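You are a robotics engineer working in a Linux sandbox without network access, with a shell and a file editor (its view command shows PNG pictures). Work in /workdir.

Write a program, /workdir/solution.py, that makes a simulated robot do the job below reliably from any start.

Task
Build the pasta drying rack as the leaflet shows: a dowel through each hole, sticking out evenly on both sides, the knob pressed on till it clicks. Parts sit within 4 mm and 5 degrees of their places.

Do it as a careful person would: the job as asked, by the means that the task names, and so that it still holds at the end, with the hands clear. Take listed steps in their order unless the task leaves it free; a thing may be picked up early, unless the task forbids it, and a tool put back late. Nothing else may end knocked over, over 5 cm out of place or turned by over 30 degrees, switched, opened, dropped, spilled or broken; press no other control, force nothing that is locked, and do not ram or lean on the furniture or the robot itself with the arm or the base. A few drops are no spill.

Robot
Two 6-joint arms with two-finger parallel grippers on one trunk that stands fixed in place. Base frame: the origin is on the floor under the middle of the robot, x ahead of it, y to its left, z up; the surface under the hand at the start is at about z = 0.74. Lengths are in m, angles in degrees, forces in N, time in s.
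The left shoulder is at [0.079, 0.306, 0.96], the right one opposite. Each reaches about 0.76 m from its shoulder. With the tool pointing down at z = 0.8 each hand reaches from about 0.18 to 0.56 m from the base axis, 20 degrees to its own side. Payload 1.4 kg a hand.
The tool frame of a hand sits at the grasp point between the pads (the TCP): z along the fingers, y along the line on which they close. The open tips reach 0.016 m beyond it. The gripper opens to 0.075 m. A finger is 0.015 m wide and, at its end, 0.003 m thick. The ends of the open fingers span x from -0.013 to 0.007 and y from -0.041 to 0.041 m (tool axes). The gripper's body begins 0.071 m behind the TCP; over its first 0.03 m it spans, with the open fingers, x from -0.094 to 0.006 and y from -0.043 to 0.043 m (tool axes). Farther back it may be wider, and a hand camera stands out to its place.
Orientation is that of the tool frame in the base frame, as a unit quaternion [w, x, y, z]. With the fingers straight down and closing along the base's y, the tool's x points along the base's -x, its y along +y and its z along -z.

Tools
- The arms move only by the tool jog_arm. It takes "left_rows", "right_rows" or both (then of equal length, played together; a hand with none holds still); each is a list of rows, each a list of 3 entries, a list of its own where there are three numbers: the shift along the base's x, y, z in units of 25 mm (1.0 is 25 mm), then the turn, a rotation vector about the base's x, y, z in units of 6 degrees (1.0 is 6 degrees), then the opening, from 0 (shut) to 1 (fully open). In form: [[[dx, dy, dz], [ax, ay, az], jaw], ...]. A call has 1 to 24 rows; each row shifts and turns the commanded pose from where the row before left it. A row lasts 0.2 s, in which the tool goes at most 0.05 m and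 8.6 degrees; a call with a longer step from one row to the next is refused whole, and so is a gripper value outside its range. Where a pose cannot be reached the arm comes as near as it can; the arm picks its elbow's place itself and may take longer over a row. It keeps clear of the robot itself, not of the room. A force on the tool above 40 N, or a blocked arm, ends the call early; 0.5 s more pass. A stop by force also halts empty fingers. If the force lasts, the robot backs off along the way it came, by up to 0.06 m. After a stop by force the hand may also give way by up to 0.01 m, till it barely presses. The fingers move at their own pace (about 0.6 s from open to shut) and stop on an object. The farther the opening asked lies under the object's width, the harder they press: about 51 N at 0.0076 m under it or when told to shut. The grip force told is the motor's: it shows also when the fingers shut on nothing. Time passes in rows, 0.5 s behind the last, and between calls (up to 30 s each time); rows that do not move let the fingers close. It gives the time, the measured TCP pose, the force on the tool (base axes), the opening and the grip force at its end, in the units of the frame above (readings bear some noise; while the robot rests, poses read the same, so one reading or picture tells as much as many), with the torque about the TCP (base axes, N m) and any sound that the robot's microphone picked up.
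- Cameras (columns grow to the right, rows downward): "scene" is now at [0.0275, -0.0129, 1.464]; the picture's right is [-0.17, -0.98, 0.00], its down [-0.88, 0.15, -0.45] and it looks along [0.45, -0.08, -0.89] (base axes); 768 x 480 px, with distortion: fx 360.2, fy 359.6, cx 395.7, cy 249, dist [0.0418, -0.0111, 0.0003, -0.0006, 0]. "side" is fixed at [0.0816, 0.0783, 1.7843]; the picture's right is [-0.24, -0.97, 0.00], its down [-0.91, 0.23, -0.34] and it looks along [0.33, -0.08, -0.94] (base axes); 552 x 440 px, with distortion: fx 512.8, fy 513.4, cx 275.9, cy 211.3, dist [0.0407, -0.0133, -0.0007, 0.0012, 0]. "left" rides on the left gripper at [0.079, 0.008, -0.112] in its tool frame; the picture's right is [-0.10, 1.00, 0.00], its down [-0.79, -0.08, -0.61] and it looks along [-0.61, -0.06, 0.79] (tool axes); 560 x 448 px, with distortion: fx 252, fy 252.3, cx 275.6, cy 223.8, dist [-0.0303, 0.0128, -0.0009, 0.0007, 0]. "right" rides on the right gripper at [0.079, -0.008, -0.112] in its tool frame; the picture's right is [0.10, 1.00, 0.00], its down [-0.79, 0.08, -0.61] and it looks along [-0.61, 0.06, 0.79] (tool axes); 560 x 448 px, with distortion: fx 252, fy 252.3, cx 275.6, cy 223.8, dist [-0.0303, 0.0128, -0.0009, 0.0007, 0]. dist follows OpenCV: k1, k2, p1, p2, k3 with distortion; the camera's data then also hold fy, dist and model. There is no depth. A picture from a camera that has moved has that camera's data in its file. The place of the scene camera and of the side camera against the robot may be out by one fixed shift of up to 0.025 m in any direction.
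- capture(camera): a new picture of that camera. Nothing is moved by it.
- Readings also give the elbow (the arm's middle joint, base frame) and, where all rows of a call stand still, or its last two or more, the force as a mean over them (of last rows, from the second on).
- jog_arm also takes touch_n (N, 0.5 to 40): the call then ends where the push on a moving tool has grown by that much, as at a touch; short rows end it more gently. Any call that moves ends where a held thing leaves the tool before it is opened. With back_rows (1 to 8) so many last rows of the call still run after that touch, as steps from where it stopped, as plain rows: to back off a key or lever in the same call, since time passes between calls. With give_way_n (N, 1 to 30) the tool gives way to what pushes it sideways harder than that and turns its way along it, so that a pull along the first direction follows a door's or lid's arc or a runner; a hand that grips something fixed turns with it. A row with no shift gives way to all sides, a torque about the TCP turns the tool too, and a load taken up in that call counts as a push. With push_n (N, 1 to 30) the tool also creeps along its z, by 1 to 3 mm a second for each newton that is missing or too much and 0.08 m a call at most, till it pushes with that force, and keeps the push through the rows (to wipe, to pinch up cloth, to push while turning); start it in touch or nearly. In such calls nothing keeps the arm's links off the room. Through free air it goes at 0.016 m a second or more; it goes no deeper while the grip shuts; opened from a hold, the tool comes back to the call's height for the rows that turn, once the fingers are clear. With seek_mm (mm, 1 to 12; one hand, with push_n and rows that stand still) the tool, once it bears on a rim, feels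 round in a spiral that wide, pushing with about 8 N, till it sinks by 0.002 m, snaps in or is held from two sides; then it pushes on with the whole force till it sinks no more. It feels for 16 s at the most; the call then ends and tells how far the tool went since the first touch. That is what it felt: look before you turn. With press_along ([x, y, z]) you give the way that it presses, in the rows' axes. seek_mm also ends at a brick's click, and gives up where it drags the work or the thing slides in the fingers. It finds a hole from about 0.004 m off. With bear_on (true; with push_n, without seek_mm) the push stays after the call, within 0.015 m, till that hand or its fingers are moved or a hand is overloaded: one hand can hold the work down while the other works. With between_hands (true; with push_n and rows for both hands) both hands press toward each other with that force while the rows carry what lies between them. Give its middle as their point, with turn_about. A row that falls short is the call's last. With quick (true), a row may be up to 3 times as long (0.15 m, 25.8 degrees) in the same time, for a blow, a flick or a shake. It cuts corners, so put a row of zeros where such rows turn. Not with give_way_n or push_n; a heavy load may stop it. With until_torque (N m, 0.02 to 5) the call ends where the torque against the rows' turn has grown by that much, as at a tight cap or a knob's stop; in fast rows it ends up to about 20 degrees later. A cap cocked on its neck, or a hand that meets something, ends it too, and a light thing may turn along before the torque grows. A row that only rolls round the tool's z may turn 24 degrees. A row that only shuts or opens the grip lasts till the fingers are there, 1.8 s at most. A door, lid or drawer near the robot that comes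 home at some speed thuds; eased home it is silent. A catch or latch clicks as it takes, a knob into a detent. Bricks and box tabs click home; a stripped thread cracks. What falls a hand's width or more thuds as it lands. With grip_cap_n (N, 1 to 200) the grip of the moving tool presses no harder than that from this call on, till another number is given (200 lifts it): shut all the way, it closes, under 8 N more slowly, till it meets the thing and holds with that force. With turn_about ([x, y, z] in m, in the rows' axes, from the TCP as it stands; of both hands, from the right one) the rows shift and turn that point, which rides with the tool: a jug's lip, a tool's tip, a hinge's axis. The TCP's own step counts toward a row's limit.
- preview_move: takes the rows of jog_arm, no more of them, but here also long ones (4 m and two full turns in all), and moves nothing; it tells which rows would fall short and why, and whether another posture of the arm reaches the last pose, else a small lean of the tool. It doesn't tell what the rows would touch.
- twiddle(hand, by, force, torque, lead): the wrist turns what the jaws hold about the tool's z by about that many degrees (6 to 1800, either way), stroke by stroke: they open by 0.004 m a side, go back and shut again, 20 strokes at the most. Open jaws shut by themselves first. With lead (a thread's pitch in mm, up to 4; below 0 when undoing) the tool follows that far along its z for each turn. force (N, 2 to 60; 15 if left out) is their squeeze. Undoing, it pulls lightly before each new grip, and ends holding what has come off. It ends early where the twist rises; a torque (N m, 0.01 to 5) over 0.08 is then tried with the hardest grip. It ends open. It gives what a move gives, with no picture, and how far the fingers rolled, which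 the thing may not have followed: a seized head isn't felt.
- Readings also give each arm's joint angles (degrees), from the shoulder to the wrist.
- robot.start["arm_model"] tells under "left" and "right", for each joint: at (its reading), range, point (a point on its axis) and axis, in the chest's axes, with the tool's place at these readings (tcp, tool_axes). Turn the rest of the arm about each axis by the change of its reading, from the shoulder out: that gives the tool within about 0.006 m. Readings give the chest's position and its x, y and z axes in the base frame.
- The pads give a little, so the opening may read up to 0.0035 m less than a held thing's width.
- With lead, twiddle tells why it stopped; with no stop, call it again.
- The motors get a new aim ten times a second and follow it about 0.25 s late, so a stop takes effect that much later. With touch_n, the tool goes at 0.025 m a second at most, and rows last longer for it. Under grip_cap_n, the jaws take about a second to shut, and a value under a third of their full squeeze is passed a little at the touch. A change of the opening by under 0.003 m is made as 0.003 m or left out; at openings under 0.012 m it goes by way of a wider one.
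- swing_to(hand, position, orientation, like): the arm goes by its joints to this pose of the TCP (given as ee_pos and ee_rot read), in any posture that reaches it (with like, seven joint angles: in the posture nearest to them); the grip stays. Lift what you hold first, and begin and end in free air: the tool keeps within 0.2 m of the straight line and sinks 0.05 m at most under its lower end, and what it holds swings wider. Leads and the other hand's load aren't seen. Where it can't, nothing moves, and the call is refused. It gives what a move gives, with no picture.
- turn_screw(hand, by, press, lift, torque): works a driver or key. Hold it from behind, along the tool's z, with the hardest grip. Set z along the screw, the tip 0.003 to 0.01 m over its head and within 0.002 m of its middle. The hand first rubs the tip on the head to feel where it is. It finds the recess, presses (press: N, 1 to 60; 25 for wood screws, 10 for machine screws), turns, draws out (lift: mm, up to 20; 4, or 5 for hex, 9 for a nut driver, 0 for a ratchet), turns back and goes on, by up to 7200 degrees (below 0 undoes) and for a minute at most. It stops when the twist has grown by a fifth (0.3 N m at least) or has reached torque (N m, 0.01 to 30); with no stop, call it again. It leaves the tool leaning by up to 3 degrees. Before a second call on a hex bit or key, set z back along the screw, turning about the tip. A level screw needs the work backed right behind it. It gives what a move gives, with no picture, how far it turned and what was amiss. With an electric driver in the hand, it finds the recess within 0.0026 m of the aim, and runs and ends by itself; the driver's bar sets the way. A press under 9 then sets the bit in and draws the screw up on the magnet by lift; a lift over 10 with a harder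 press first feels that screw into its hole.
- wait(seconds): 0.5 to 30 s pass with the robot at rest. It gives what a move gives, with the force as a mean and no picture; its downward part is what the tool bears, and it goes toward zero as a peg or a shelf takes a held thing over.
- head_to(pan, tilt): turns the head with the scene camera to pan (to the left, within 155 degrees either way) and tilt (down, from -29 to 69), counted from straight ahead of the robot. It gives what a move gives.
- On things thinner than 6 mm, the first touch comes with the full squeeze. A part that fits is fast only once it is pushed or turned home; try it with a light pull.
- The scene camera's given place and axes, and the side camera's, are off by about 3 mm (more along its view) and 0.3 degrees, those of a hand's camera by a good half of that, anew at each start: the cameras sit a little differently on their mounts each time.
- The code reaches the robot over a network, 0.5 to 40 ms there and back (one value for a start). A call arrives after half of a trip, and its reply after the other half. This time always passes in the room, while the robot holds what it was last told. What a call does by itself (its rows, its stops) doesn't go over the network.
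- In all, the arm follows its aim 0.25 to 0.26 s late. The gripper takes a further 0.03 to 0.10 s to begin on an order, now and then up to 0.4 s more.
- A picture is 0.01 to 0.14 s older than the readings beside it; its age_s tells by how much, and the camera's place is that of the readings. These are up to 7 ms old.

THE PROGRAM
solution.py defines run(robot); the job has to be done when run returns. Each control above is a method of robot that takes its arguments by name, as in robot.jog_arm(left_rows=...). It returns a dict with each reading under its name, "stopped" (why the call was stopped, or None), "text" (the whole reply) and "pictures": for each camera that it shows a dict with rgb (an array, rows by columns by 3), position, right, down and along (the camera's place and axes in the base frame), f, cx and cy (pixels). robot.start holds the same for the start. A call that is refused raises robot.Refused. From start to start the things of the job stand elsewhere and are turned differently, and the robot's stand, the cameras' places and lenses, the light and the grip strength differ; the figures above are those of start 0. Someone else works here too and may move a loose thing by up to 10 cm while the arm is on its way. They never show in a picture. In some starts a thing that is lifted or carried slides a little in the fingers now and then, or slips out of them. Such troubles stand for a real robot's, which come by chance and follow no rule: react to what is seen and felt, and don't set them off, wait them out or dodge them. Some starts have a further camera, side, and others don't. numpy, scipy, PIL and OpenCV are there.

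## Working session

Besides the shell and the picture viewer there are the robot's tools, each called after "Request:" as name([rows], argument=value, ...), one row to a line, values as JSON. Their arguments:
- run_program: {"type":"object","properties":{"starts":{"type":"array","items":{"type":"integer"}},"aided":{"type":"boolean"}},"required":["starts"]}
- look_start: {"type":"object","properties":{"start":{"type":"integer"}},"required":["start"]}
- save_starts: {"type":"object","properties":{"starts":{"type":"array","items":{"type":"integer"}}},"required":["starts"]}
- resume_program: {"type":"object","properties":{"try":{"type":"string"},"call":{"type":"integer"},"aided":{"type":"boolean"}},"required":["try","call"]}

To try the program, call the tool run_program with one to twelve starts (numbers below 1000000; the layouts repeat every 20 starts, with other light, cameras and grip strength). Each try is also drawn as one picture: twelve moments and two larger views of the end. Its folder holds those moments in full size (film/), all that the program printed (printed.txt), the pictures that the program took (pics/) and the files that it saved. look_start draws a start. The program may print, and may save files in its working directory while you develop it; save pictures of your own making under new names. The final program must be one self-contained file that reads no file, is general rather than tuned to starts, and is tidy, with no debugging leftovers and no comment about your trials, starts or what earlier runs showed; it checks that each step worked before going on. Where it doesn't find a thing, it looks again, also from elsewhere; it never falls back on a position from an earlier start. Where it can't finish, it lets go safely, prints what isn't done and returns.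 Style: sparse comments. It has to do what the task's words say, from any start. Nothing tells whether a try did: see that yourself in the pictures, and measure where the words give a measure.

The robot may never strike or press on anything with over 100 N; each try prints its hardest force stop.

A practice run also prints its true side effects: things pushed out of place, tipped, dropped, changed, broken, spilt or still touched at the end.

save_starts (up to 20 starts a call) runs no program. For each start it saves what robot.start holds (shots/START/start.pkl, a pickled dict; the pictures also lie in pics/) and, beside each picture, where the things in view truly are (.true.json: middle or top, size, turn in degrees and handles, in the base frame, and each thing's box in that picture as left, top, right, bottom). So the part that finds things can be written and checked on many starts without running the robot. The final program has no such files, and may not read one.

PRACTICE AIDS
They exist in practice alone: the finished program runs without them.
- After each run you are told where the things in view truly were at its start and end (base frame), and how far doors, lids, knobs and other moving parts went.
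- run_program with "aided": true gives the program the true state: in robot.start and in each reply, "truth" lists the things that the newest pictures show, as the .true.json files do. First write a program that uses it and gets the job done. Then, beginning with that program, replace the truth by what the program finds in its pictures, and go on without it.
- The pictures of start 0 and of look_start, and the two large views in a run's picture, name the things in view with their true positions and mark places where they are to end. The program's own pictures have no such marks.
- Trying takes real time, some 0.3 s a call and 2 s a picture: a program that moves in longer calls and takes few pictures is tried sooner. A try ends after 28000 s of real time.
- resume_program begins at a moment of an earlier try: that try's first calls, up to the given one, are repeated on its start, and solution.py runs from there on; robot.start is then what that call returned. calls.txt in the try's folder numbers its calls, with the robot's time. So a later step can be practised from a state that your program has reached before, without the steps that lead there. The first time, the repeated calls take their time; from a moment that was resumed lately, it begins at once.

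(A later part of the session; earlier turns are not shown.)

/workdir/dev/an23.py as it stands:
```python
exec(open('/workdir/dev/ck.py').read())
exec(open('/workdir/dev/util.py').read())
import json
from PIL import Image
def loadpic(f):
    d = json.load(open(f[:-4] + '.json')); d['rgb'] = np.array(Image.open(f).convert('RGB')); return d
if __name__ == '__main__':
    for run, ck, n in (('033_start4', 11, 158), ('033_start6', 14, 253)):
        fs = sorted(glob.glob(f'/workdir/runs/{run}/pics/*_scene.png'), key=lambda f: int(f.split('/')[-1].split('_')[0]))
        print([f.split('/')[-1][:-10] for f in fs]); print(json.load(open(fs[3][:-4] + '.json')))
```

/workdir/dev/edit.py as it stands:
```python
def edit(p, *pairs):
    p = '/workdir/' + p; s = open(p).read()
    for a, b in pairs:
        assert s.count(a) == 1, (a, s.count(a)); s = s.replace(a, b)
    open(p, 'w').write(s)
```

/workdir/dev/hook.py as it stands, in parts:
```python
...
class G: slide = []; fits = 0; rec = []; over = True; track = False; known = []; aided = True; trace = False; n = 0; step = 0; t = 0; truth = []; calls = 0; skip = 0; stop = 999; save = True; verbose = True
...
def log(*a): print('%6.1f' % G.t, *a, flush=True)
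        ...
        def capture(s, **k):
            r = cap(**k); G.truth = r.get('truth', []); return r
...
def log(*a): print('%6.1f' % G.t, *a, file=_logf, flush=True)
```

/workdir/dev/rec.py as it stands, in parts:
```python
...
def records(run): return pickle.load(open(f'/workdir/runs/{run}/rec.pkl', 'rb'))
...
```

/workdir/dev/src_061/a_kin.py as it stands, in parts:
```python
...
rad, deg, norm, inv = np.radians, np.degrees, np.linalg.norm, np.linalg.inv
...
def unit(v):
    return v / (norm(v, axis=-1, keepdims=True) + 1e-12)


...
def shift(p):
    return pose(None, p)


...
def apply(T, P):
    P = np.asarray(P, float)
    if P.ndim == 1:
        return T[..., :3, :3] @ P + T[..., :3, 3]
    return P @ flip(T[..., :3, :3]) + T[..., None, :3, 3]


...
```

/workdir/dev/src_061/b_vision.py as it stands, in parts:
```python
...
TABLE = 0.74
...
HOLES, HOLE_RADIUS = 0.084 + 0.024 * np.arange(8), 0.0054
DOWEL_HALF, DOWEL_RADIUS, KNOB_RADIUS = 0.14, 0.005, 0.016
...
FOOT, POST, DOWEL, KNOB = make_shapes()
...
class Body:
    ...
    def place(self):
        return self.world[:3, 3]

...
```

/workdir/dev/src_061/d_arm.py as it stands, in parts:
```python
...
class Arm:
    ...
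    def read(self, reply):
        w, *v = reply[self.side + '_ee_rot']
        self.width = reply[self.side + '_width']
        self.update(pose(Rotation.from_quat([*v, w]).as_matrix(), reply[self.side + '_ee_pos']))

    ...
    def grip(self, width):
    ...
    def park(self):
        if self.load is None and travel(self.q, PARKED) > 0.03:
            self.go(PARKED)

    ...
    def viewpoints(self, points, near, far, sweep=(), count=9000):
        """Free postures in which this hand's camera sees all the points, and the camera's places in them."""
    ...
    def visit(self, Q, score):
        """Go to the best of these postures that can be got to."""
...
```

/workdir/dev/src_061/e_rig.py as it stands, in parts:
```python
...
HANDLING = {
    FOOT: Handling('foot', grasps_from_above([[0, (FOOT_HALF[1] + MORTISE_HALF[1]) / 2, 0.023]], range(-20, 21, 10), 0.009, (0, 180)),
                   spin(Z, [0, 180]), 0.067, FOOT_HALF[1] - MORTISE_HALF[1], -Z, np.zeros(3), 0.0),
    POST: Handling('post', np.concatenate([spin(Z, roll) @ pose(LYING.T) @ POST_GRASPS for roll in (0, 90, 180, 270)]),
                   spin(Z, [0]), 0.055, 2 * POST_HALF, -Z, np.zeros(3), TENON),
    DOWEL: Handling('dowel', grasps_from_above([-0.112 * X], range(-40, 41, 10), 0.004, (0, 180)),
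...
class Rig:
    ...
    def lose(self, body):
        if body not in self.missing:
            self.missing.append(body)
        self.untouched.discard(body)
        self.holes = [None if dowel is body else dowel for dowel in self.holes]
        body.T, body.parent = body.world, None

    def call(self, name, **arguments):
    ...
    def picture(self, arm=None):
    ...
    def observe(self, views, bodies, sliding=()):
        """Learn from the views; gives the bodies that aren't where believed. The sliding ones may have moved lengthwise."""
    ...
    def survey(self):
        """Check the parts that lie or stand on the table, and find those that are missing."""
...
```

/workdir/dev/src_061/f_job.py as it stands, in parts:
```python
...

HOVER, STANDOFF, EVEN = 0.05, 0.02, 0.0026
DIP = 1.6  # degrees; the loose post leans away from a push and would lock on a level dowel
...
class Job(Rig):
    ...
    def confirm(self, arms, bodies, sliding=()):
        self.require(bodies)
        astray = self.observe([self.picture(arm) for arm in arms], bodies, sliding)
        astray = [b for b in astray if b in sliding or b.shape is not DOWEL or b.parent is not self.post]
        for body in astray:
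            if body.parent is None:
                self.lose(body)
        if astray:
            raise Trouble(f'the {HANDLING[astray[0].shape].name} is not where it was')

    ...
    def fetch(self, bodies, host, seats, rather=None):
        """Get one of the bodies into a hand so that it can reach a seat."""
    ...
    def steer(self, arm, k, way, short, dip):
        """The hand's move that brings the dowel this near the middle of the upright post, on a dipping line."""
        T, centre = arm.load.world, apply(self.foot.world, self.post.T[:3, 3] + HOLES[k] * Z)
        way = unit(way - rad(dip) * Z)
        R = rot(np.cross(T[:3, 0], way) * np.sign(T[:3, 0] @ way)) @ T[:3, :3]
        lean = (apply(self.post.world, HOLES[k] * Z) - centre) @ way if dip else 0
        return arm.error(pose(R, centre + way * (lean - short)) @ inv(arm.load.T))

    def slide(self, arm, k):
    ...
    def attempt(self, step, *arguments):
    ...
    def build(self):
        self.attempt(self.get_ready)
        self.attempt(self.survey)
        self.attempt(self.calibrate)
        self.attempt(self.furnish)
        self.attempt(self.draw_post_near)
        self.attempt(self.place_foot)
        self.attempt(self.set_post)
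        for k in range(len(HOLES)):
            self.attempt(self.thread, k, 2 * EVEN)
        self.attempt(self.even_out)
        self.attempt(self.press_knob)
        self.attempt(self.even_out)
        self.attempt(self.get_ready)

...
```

```bash
cd /workdir; cat dev/rec.py; cat > dev/an51.py <<'E'
exec(open('/workdir/dev/rec.py').read())
import collections
tab = collections.defaultdict(list)
for d in sorted(sum([glob.glob(f'/workdir/runs/{r}_start*') for r in sys.argv[1].split(',')], [])):
    run = d.split('/')[-1]
    R = list(records(run))
    for i, r in enumerate(R[:-1]):
        if 'slide' in r['where'] and 'slide' not in R[i + 1]['where']:
            key = [k for k, (T, p) in r['things'].items() if k[0] == 'd' and p in ('left', 'right')]
            if not key: continue
            key = key[0]; side = r['things'][key][1]
            j = i
            while 'slide' in R[j - 1]['where']: j -= 1
            def state(r):
                D, P, F = r['things'][key][0], r['things']['p'][0], r['things']['f'][0]
                k = int(round((D[2, 3] - .832) / .024)); hole = apply(P, HOLES[k] * Z)
                truth = [o for v in r['views'] for o in v[6]]
                g = lambda n: [np.array(o['centre']) for o in truth if o['name'] == n]
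                return D, P, F, k, hole, g('rack post'), g('rack foot'), g('long dowel')
            D0, P0, F0, k, h0, *_ = state(R[j])
            way = unit((h0 - D0[:3, 3]) * [1, 1, 0]); dist = norm(h0 - D0[:3, 3])
            out = []
            for rr in (r, R[i + 1]):
                D, P, F, k, hole, tp, tf, td = state(rr)
                td = [p for p in td if abs(p[2] - D[2, 3]) < .008 and norm(p - D[:3, 3]) < .03]
                if not tp or not td or not tf: out += [np.nan] * 3; continue
                lean = (tp[0] - tf[0]) @ way
                true = (td[0] - tf[0]) @ way - lean * HOLES[k] / .141
                out += [1e3 * (D[:3, 3] - hole) @ way, 1e3 * true, 1e3 * lean]
            tab['first' if dist > .05 else 'regrip', side].append([k] + out)
for key, a in tab.items():
    a = np.array(a); print(key, len(a), 'k, est/true/lean before release, est/true/lean after'); print('  mean', np.nanmean(a, 0).round(2), 'sd', np.nanstd(a, 0).round(2))
    if key[0] == 'regrip': print(a.round(1))
    else:
        for k in range(8):
            if (a[:, 0] == k).sum() > 3: print('   ', np.nanmean(a[a[:, 0] == k], 0).round(1))
E
python dev/an51.py 058,059
```

```text
exec(open('/workdir/dev/an23.py').read().split("if __name__")[0])
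import os
SHAPE = dict(f=FOOT, p=POST, k=KNOB, d=DOWEL)
def records(run): return pickle.load(open(f'/workdir/runs/{run}/rec.pkl', 'rb'))
import functools
@functools.lru_cache(None)
def files(run):
    fs = sorted((f for f in glob.glob(f'/workdir/runs/{run}/pics/*.png') if '/000_' not in f), key=lambda f: int(f.split('/')[-1].split('_')[0]))
    calls = [int(l.split()[0]) for l in open(f'/workdir/runs/{run}/calls.txt') if 'capture' in l]
    assert len(fs) == len(calls), (len(fs), len(calls))
    return dict(zip(calls, fs))
def views_of(run, r):
    out = []
    for call, name, n, eye, beads, gain, truth in r['views']:
        f = files(run)[call]; assert name in f
        v = View(loadpic(f), Body(eye), beads.astype(float), gain); v.n, v.name, v.truth = n, name, truth; out.append(v)
    return out
def things_of(r): return {k: Body(T, None, SHAPE[k[0]]) for k, (T, _) in r['things'].items()}
def rec_at(run, n): return [r for r in records(run) if any(v[2] == n for v in r['views'])][-1]
def crop(v, lo, hi, sc, bodies=(), kinds=False):
    im = v.kinds[..., [WOOD, PALE, DARK]] * 255 if kinds else v.rgb
    im = cv2.resize(np.clip(im, 0, 255).astype(np.uint8)[lo[1]:hi[1], lo[0]:hi[0]], None, fx=sc, fy=sc, interpolation=cv2.INTER_NEAREST)
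    for b in bodies:
        o = Outline(v, b, [])
        for u in o.uv: cv2.circle(im, tuple(np.round((u - lo + .5) * sc).astype(int).tolist()), 1, (0, 0, 255) if not kinds else (255, 255, 255), -1)
    return im
def overlay(v, scale=1.5):
    im = cv2.resize(np.clip(v.rgb, 0, 255).astype(np.uint8), None, fx=scale, fy=scale, interpolation=cv2.INTER_CUBIC)
    for b, o in v.found.items():
        uv = v.project(apply(b.world, o.points))
        for u, h, c in zip(uv, o.hit, o.covered):
            x, y = np.round((u + .5) * scale - .5).astype(int); im[max(y, 0):y + 2, max(x, 0):x + 2] = (0, 255, 0) if h else (0, 120, 255) if c else (255, 0, 255)
    return im
def refit(vs, th, keys, mm=0.3, dg=0.1):
    B = Belief()
    for k in keys: B.forget(th[k], spread(mm, dg))
    B.fit(vs, [th[k] for k in keys], list(th.values()))
    return {k: np.round(support(vs, th[k])).tolist() for k in keys}

def support(views, body):
    outlines = [v.found[body] for v in views if body in getattr(v, 'found', {})]
    return sum(o.weight @ o.hit for o in outlines), sum(o.weight @ ~o.covered for o in outlines)
_measure, _fit = Outline.measure, Belief.fit
def _m(self, reach): _measure(self, reach); self.view.found[self.body] = self
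def _f(self, views, *a, **k):
    for v in views: v.found = {}
    return _fit(self, views, *a, **k)
Outline.measure, Belief.fit = _m, _f
('first', 'left') 48 k, est/true/lean before release, est/true/lean after
  mean [ 3.08 -0.01  0.5   2.62  0.44  1.49  0.31] sd [2.25 0.57 1.07 1.82 2.67 1.48 0.43]
    [0.  0.  0.6 2.4 1.5 2.1 0.5]
    [2.  0.  0.1 3.  0.9 1.5 0.3]
    [ 4.  -0.   0.5  2.8  0.1  1.9  0.2]
    [ 6.  -0.   0.7  1.9  0.3  0.9  0.4]
('first', 'right') 48 k, est/true/lean before release, est/true/lean after
  mean [ 3.92 -0.06 -0.15  1.41 -0.08 -0.01  0.1 ] sd [2.25 0.75 2.64 1.91 3.24 3.15 0.43]
    [ 1.  -0.2  0.2  1.7  0.8  0.6  0.1]
    [ 3.   0.2 -0.2  0.7  0.  -0.   0.1]
    [5.  0.1 0.5 2.  1.1 1.  0.2]
    [ 7.  -0.2  0.4  1.2 -0.3  0.   0.1]
('regrip', 'left') 8 k, est/true/lean before release, est/true/lean after
  mean [ 3.62 -0.65 -0.49 -0.04  0.33  0.1  -0.13] sd [0.7  0.45 1.44 0.29 1.4  0.85 0.37]
[[ 3.  -0.8  0.7 -0.6  3.8  0.7 -0.6]
 [ 4.  -0.9 -1.  -0.   0.4  1.  -0. ]
 [ 2.  -1.  -1.3  0.5 -0.9 -0.5  0.5]
 [ 4.  -0.9 -2.2  0.  -0.5 -1.4  0. ]
 [ 4.  -1.  -2.1 -0.  -0.1 -0.5 -0.7]
 [ 4.  -0.5  0.9 -0.2 -0.7  0.1 -0.2]
 [ 4.  -0.4 -0.9  0.   0.3  0.   0. ]
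 [ 4.   0.4  2.1  0.   0.3  1.4  0. ]]
('regrip', 'right') 12 k, est/true/lean before release, est/true/lean after
  mean [ 3.58 -0.19 -0.51 -0.03  0.63  0.22 -0.01] sd [2.66 0.55 0.89 0.51 1.43 1.   0.48]
[[ 0.   0.9  1.1  0.5  0.8  0.9  0.9]
 [ 6.  -0.3  0.6 -1.   0.2  1.6 -1. ]
 [ 6.   0.7  0.   0.  -0.1 -1.4  0. ]
 [ 6.  -0.3 -0.8  0.   0.3  0.   0. ]
 [ 0.  -1.  -0.5  0.8  0.1  0.3  0.8]
 [ 6.  -0.2 -0.4 -0.7  0.9  1.7 -0.7]
 [ 0.  -0.8 -1.4 -0.  -0.2 -0.7 -0. ]
 [ 5.  -0.3 -2.   0.1 -0.6 -1.1  0. ]
 [ 6.  -0.8 -1.4  0.   5.2  1.4  0. ]
 [ 0.   0.3  0.4 -0.7  0.2  0.   0. ]
 [ 3.  -0.2 -1.4  0.   0.1 -0.5  0. ]
 [ 5.  -0.5 -0.3  0.6  0.7  0.6  0. ]]
```

```bash
cd /workdir; grep -H "slipped" runs/*/log.txt runs/*/printed.txt 2>/dev/null | cut -c1-230; echo; grep -H "knob is not where\|ASTRAY k" runs/05*/log.txt | cut -c1-220; echo; for d in runs/06*; do echo $d $(grep -c thud $d/calls.txt); done; head -5 runs/061_start41/calls.txt
```

```text
runs/037_start33/log.txt: 110.8 TROUBLE the foot slipped out of the right hand @ ['place_foot:1632', 'move:1593', 'fetch:1489', 'pick:1443', 'back_off:993', 'shift:890', 'play:882', 'feel:1113']
runs/038_start32/log.txt: 492.5 TROUBLE the dowel slipped out of the left hand @ ['thread:1764', 'clear_knob:1641', 'empty_hands:1476', 'set_aside:1471', 'put_down:1450', 'go:978', 'play:882', 'feel:1113']
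runs/054_start39/log.txt: 220.8 TROUBLE the dowel slipped out of the left hand @ ['thread:1804', 'fetch:1520', 'pick:1471', 'back_off:1014', 'shift:898', 'play:890', 'feel:1134']
runs/059_start11/log.txt: 560.1 TROUBLE the dowel slipped out of the right hand @ ['thread:1861', 'enter:1644', 'go:1030', 'play:921', 'feel:1165']
runs/031_start4/printed.txt: 543.4 TROUBLE the dowel slipped out of the left hand @ ['thread:1589', 'fetch:1372', 'pick:1346', 'back_off:930', 'shift:839', 'play:832', 'feel:1031']

runs/057_start25/log.txt: 124.4   see x4 14r 15s k 11/60 | moved [0. 0. 0. 0. 0. 0.] ASTRAY k
runs/059_start14/log.txt: 935.2   see x4 278r 279l k 8/22 p 153/166 f 40/45 | moved [ 0.3  0.2 -0.2  0.  -0.  -0. ] ASTRAY k
runs/059_start14/log.txt: 937.8 TROUBLE the knob is not where it was @ ['press_knob:1892', 'enter:1648', 'stir_in:1640', 'confirm:1460']
runs/059_start23/log.txt: 903.8   see x4 267r 268l k 4/21 p 153/164 f 30/33 | moved [ 0.2  0.1  0.   0.  -0.  -0. ] ASTRAY k
runs/059_start23/log.txt: 906.4 TROUBLE the knob is not where it was @ ['press_knob:1892', 'enter:1648', 'stir_in:1640', 'confirm:1460']
runs/059_start25/log.txt: 119.5   see x4 14r 15s k 2/46 | moved [0. 0. 0. 0. 0. 0.] ASTRAY k

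runs/060_start40 0
runs/061_start41 0
runs/061_start42 0
runs/061_start43 0
runs/061_start44 0
runs/061_start45 0
runs/061_start46 0
runs/061_start47 0
runs/061_start48 0
runs/061_start49 0
1 0.2 s preview_move
2 4.6 s jog_arm
3 4.6 s preview_move
4 8.0 s jog_arm
5 9.1 s head_to
```

```bash
cd /workdir; python - <<'E'
exec(open('dev/edit.py').read())
edit('src/f_job.py',
 ("HOVER, STANDOFF, EVEN = 0.05, 0.02, 0.0026", "HOVER, STANDOFF, EVEN = 0.05, 0.02, 0.0022"),
 ("""        lean = (apply(self.post.world, HOLES[k] * Z) - centre) @ way if dip else 0
""", """        lean = (apply(self.post.world, HOLES[k] * Z) - centre) @ way
        lean *= 1 if dip else -0.5  # drawing the post back upright also takes up the arm's play
"""),
 ("self.attempt(self.thread, k, 2 * EVEN)", "self.attempt(self.thread, k, 0.005)"))
E
cat dev/sh.py | head -20; python dev/sh.py 059_start23 1 2 265 266 267 268; cp v/a.png v/b.png; python dev/sh.py 059_start14 1 2 276 277 278 279; grep -B12 -A12 "ASTRAY k" runs/059_start23/log.txt | cut -c1-160
```

```text
import sys,glob,cv2,numpy as np
exec(open('/workdir/dev/util.py').read())
d=glob.glob(f'/workdir/runs/{sys.argv[1]}*')[0]; sc=float(sys.argv[2]); cols=int(sys.argv[3])
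fs=[f for n in sys.argv[4:] for f in sorted(glob.glob(f'{d}/o{int(n):02d}_*')+glob.glob(f'{d}/o{int(n):03d}_*'))]
fs=list(dict.fromkeys(fs))
sheet([cv2.resize(cv2.imread(f)[...,::-1],None,fx=sc,fy=sc,interpolation=cv2.INTER_AREA) for f in fs],cols,'/workdir/v/a.png',[f.split('/')[-1] for f in fs])
 872.7  enter k left comfort 18 way [-0.01 -0.   -1.  ]
 877.6    ERR 247 248 f [-8.  0.  0.]
 882.2    ERR 249 250 f [-8.  0.  0.]
 883.6    ERR 251 252 f [-8.  0.  0.]
 888.4    ERR 253 254 f [-8. -0.  0.]
 890.1    ERR 255 256 f [-8. -0.  0.]
 891.7    ERR 257 258 f [-8. -0.  0.]
 893.2    ERR 259 260 f [-8. -0.  0.]
 894.6    ERR 261 262 f [-8. -0.  0.]
 896.0    ERR 263 264 f [-8. -0.  0.]
 897.3    ERR 265 266 k [ 3.  1. -1.] f [-8. -0.  0.]
 903.8    ERR 267 268 f [-8. -0.  0.]
 903.8   see x4 267r 268l k 4/21 p 153/164 f 30/33 | moved [ 0.2  0.1  0.   0.  -0.  -0. ] ASTRAY k
 906.4 TROUBLE the knob is not where it was @ ['press_knob:1892', 'enter:1648', 'stir_in:1640', 'confirm:1460']
 912.8    ERR 269 f [-9.  1.  0.]
 912.8   find 269 missing []
 912.8  enter k left comfort 18 way [-0.01 -0.   -1.  ]
 914.6    ERR 270 271 k [ 3.  2. -1.] f [-9.  1.  0.]
 918.6    ERR 272 273 f [-8.  1.  0.]
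 920.4    ERR 274 275 f [-8.  1.  0.]
 922.0    ERR 276 277 f [-8.  1.  0.]
 927.5    ERR 278 279 f [-8.  0.  0.]
 929.2    ERR 280 281 f [-8.  0.  0.]
 930.6    ERR 282 283 f [-8.  0.  0.]
 931.9    ERR 284 285 f [-8.  0.  0.]
```

View /workdir/v/b.png

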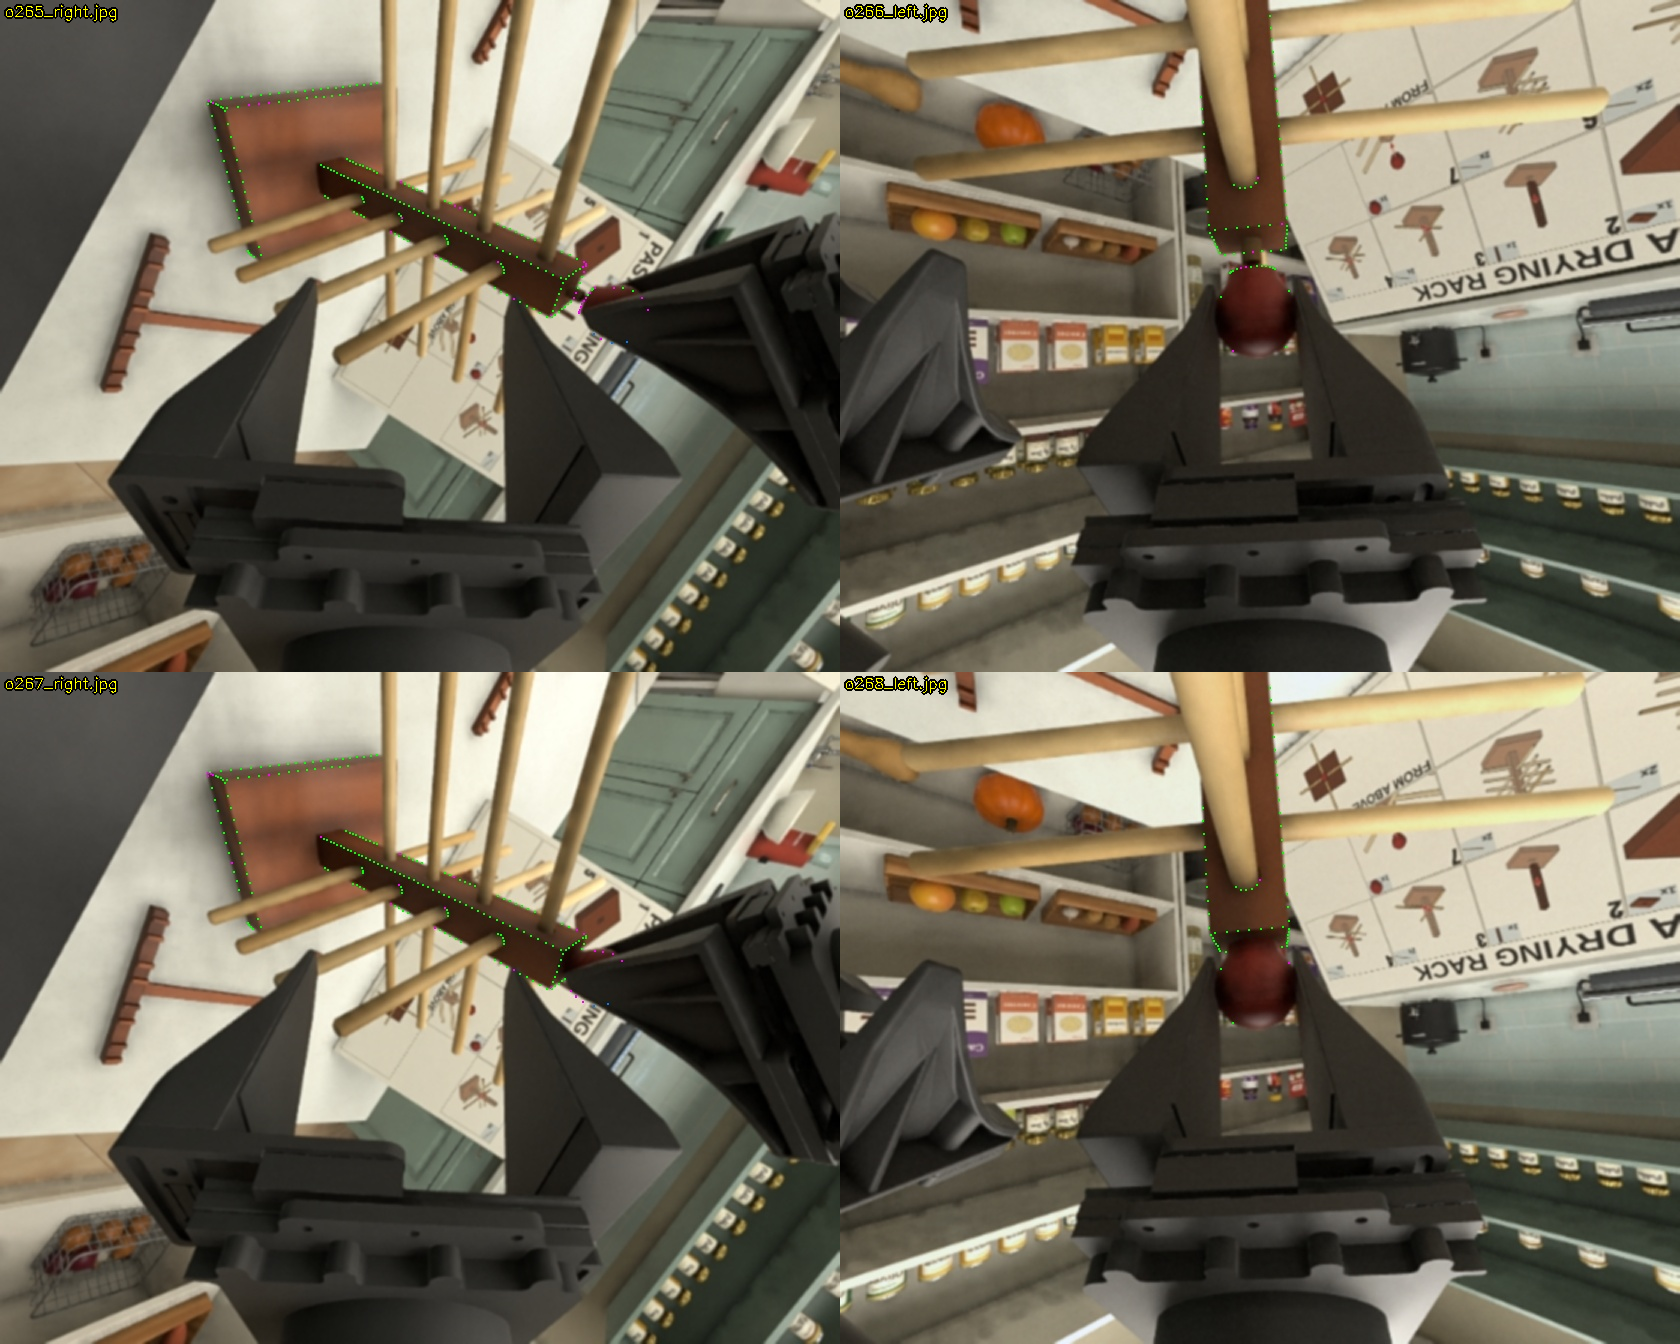

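```bash
cd /workdir; python - <<'E'
exec(open('dev/edit.py').read())
edit('src/f_job.py',
 ("""        astray = [b for b in astray if b in sliding or b.shape is not DOWEL or b.parent is not self.post]
""", """        hard_to_see = self.holes + [arm.load for arm in self.arms if arm.load is self.knob]
        astray = [b for b in astray if b in sliding or b.parent is not self.post and b.shape is DOWEL or b not in hard_to_see]
"""))
E
cat > dev/exp_knob.py <<'E'
def build(self):
    for s in (self.get_ready, self.survey, self.calibrate, self.furnish): self.attempt(s)
    k = self.knob
    def truth():
        G.calls += 1
        return [o for o in self.robot.capture(camera='scene').get('truth', []) if o['name'] == 'red knob']
    for h in (0.0, 0.03, 0.1):
        plan = self.fetch([k], None, k.T @ HANDLING[KNOB].turns)
        arm = plan.arm
        if h: arm.shift(h * Z)
        else: arm.shift((TABLE + KNOB_RADIUS + 0.025 - k.place[2]) * Z)
        log('DROP from', k.place * 1e3)
        self.lose(k)
        arm.grip(0.036); arm.shift(0.03 * Z); arm.park()
        log('LANDED', truth()); self.call('wait', seconds=5); t = truth(); log('LATER', t)
        self.survey()
        for a in self.arms:
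            Q, eyes = a.viewpoints(k.place, 0.14, 0.24)
            sides, last = unit(eyes - k.place), -Z
            for _ in range(3 if len(Q) else 0):
                last = sides[a.visit(Q, np.minimum(norm(sides - last, axis=1), 1) + self.rng.uniform(size=len(Q)))]
                self.observe([self.picture(a)], [k]); log('LOOK', G.n - 1)
            a.park()
        if t and abs(t[0]['centre'][2] - 0.756) > 0.0005: break
Job.build = build
E
dev/mk.sh exp_knob
```

```text
(no output)
```

Request:
run_program(starts=[20,23,29,36], aided=true)

```text
start 20: the program ran to its end; ended at 333 s after 194 calls; force stops 0; side effects: none; picture: runs/062_start20/film.png
truly, at the start (base frame, m): rack foot middle [0.379, -0.183, 0.755], turned -179.0 degrees; rack post middle [0.394, -0.006, 0.754], turned -82.0 degrees; long dowel middle [0.431, 0.195, 0.757], turned -5.0 degrees; long dowel middle [0.427, 0.155, 0.757], turned -5.0 degrees; long dowel middle [0.377, -0.31, 0.757], turned -7.0 degrees; long dowel middle [0.372, -0.35, 0.757], turned -7.0 degrees; long dowel middle [0.424, 0.115, 0.757], turned -5.0 degrees; long dowel middle [0.421, 0.077, 0.757], turned -5.0 degrees; long dowel middle [0.367, -0.39, 0.757], turned -7.0 degrees; long dowel middle [0.362, -0.428, 0.757], turned -7.0 degrees; red knob middle [0.277, -0.078, 0.756], turned -175.0 degrees; dowel rest middle [0.37, -0.369, 0.748], turned -97.0 degrees; dowel rest middle [0.426, 0.136, 0.748], turned -95.0 degrees; leaflet middle [0.692, -0.081, 0.873], turned -90.0 degrees; long peppermint stick middle [0.515, 0.296, 0.758], turned -90.0 degrees
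truly, at the end (base frame, m): rack foot middle [0.379, -0.183, 0.755], turned -179.0 degrees; rack post middle [0.394, -0.006, 0.754], turned -82.0 degrees; long dowel middle [0.431, 0.195, 0.757], turned -5.0 degrees; long dowel middle [0.427, 0.155, 0.757], turned -5.0 degrees; long dowel middle [0.377, -0.31, 0.757], turned -7.0 degrees; long dowel middle [0.372, -0.35, 0.757], turned -7.0 degrees; long dowel middle [0.424, 0.115, 0.757], turned -5.0 degrees; long dowel middle [0.421, 0.077, 0.757], turned -5.0 degrees; long dowel middle [0.367, -0.39, 0.757], turned -7.0 degrees; long dowel middle [0.362, -0.428, 0.757], turned -7.0 degrees; red knob middle [0.279, -0.079, 0.756], turned -170.0 degrees; gingerbread man middle [0.295, 0.468, 0.778], turned -90.0 degrees; fir tree cookie middle [0.345, 0.468, 0.779], turned -90.0 degrees; short peppermint stick middle [0.32, 0.412, 0.769], turned -90.0 degrees; cookie rack middle [0.345, 0.45, 0.747], turned -90.0 degrees; surfboard cookie middle [0.395, 0.468, 0.783], turned -90.0 degrees

start 23: the program ran to its end; ended at 322 s after 184 calls; force stops 0; side effects: none; picture: runs/062_start23/film.png
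truly, at the start (base frame, m): rack foot middle [0.301, -0.052, 0.755], turned 84.0 degrees; rack post middle [0.351, 0.07, 0.754], turned -90.0 degrees; long dowel middle [0.338, 0.28, 0.757], turned 5.0 degrees; long dowel middle [0.341, 0.24, 0.757], turned 5.0 degrees; long dowel middle [0.323, -0.192, 0.757], turned 10.0 degrees; long dowel middle [0.331, -0.231, 0.757], turned 10.0 degrees; long dowel middle [0.345, 0.2, 0.757], turned 5.0 degrees; long dowel middle [0.349, 0.162, 0.757], turned 5.0 degrees; long dowel middle [0.338, -0.27, 0.757], turned 10.0 degrees; long dowel middle [0.345, -0.309, 0.757], turned 10.0 degrees; red knob middle [0.459, -0.069, 0.756], turned -160.0 degrees; dowel rest middle [0.343, 0.221, 0.748], turned -85.0 degrees; dowel rest middle [0.334, -0.25, 0.748], turned -80.0 degrees; long peppermint stick middle [0.465, 0.346, 0.758], turned -90.0 degrees; leaflet middle [0.623, -0.073, 0.873], turned -89.0 degrees; short peppermint stick middle [0.32, 0.462, 0.769], turned -90.0 degrees
truly, at the end (base frame, m): rack foot middle [0.301, -0.052, 0.755], turned 84.0 degrees; rack post middle [0.351, 0.07, 0.754], turned -90.0 degrees; long dowel middle [0.338, 0.28, 0.757], turned 5.0 degrees; long dowel middle [0.341, 0.24, 0.757], turned 5.0 degrees; long dowel middle [0.324, -0.193, 0.757], turned 10.0 degrees; long dowel middle [0.331, -0.232, 0.757], turned 10.0 degrees; long dowel middle [0.345, 0.2, 0.757], turned 5.0 degrees; long dowel middle [0.349, 0.162, 0.757], turned 5.0 degrees; long dowel middle [0.338, -0.272, 0.757], turned 10.0 degrees; long dowel middle [0.345, -0.311, 0.757], turned 10.0 degrees; red knob middle [0.362, -0.16, 0.756], turned -41.0 degrees; gingerbread man middle [0.245, 0.518, 0.778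], turned -90.0 degrees; short peppermint stick middle [0.27, 0.462, 0.769], turned -90.0 degrees; fir tree cookie middle [0.295, 0.518, 0.779], turned -90.0 degrees; short peppermint stick middle [0.32, 0.462, 0.769], turned -90.0 degrees; surfboard cookie middle [0.345, 0.518, 0.783], turned -90.0 degrees

start 29: the program ran to its end; ended at 312 s after 184 calls; force stops 0; side effects: none; picture: runs/062_start29/film.png
truly, at the start (base frame, m): rack foot middle [0.558, -0.061, 0.755], turned -127.0 degrees; rack post middle [0.493, 0.107, 0.754], turned -95.0 degrees; long dowel middle [0.498, 0.319, 0.757], turned 6.0 degrees; long dowel middle [0.502, 0.279, 0.757], turned 6.0 degrees; long dowel middle [0.483, -0.214, 0.757], turned -5.0 degrees; long dowel middle [0.48, -0.254, 0.757], turned -5.0 degrees; long dowel middle [0.506, 0.239, 0.757], turned 6.0 degrees; long dowel middle [0.511, 0.201, 0.757], turned 6.0 degrees; long dowel middle [0.476, -0.293, 0.757], turned -5.0 degrees; long dowel middle [0.473, -0.332, 0.757], turned -5.0 degrees; red knob middle [0.361, -0.004, 0.756], turned -156.0 degrees; short peppermint stick middle [0.42, 0.512, 0.769], turned -90.0 degrees; gingerbread man middle [0.395, 0.568, 0.778], turned -90.0 degrees; fir tree cookie middle [0.445, 0.568, 0.779], turned -90.0 degrees; short peppermint stick middle [0.47, 0.512, 0.769], turned -90.0 degrees; cookie rack middle [0.445, 0.55, 0.747], turned -90.0 degrees
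truly, at the end (base frame, m): rack foot middle [0.558, -0.061, 0.755], turned -127.0 degrees; rack post middle [0.493, 0.107, 0.754], turned -95.0 degrees; long dowel middle [0.498, 0.319, 0.757], turned 6.0 degrees; long dowel middle [0.502, 0.279, 0.757], turned 6.0 degrees; long dowel middle [0.483, -0.214, 0.757], turned -5.0 degrees; long dowel middle [0.48, -0.254, 0.757], turned -5.0 degrees; long dowel middle [0.506, 0.239, 0.757], turned 6.0 degrees; long dowel middle [0.511, 0.201, 0.757], turned 6.0 degrees; long dowel middle [0.476, -0.293, 0.757], turned -5.0 degrees; long dowel middle [0.473, -0.332, 0.757], turned -5.0 degrees; red knob middle [0.371, -0.065, 0.756], turned -164.0 degrees; gingerbread man middle [0.395, 0.568, 0.778], turned -90.0 degrees; short peppermint stick middle [0.42, 0.512, 0.769], turned -90.0 degrees; fir tree cookie middle [0.445, 0.568, 0.779], turned -90.0 degrees; short peppermint stick middle [0.47, 0.512, 0.769], turned -90.0 degrees; cookie rack middle [0.445, 0.55, 0.747], turned -90.0 degrees

start 36: the program ran to its end; ended at 173 s after 92 calls; force stops 0; side effects: none; picture: runs/062_start36/film.png
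truly, at the start (base frame, m): rack foot middle [0.346, -0.127, 0.755], turned -90.0 degrees; rack post middle [0.341, 0.022, 0.754], turned -93.0 degrees; long dowel middle [0.322, 0.222, 0.757], turned 14.0 degrees; long dowel middle [0.331, 0.183, 0.757], turned 14.0 degrees; long dowel middle [0.335, -0.32, 0.757], turned 5.0 degrees; long dowel middle [0.339, -0.36, 0.757], turned 5.0 degrees; long dowel middle [0.34, 0.144, 0.757], turned 14.0 degrees; long dowel middle [0.349, 0.106, 0.757], turned 14.0 degrees; long dowel middle [0.342, -0.4, 0.757], turned 5.0 degrees; long dowel middle [0.345, -0.438, 0.757], turned 5.0 degrees; red knob middle [0.246, -0.215, 0.756], turned 169.0 degrees; dowel rest middle [0.34, -0.379, 0.748], turned -85.0 degrees; dowel rest middle [0.335, 0.164, 0.748], turned -76.0 degrees; long peppermint stick middle [0.465, 0.296, 0.758], turned -90.0 degrees; leaflet middle [0.617, -0.102, 0.873], turned -90.0 degrees; short peppermint stick middle [0.27, 0.412, 0.769], turned -90.0 degrees
truly, at the end (base frame, m): rack foot middle [0.346, -0.127, 0.755], turned -90.0 degrees; rack post middle [0.341, 0.022, 0.754], turned -93.0 degrees; long dowel middle [0.322, 0.222, 0.757], turned 14.0 degrees; long dowel middle [0.331, 0.183, 0.757], turned 14.0 degrees; long dowel middle [0.335, -0.32, 0.757], turned 5.0 degrees; long dowel middle [0.339, -0.36, 0.757], turned 5.0 degrees; long dowel middle [0.34, 0.144, 0.757], turned 14.0 degrees; long dowel middle [0.349, 0.106, 0.757], turned 14.0 degrees; long dowel middle [0.342, -0.4, 0.757], turned 5.0 degrees; long dowel middle [0.345, -0.438, 0.757], turned 5.0 degrees; red knob middle [0.26, -0.186, 0.756], turned -145.0 degrees; gingerbread man middle [0.245, 0.468, 0.778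], turned -90.0 degrees; fir tree cookie middle [0.295, 0.468, 0.779], turned -90.0 degrees; short peppermint stick middle [0.27, 0.412, 0.769], turned -90.0 degrees; surfboard cookie middle [0.345, 0.468, 0.783], turned -90.0 degrees; short peppermint stick middle [0.32, 0.412, 0.769], turned -90.0 degrees
Stopped because the knob cannot be brought to its place. Not done: the post is not in the foot; hole 1 has no dowel; hole 2 has no dowel; hole 3 has no dowel; hole 4 has no dowel; hole 5 has no dowel; hole 6 has no dowel; hole 7 has no dowel; hole 8 has no dowel; the knob is not on.
```

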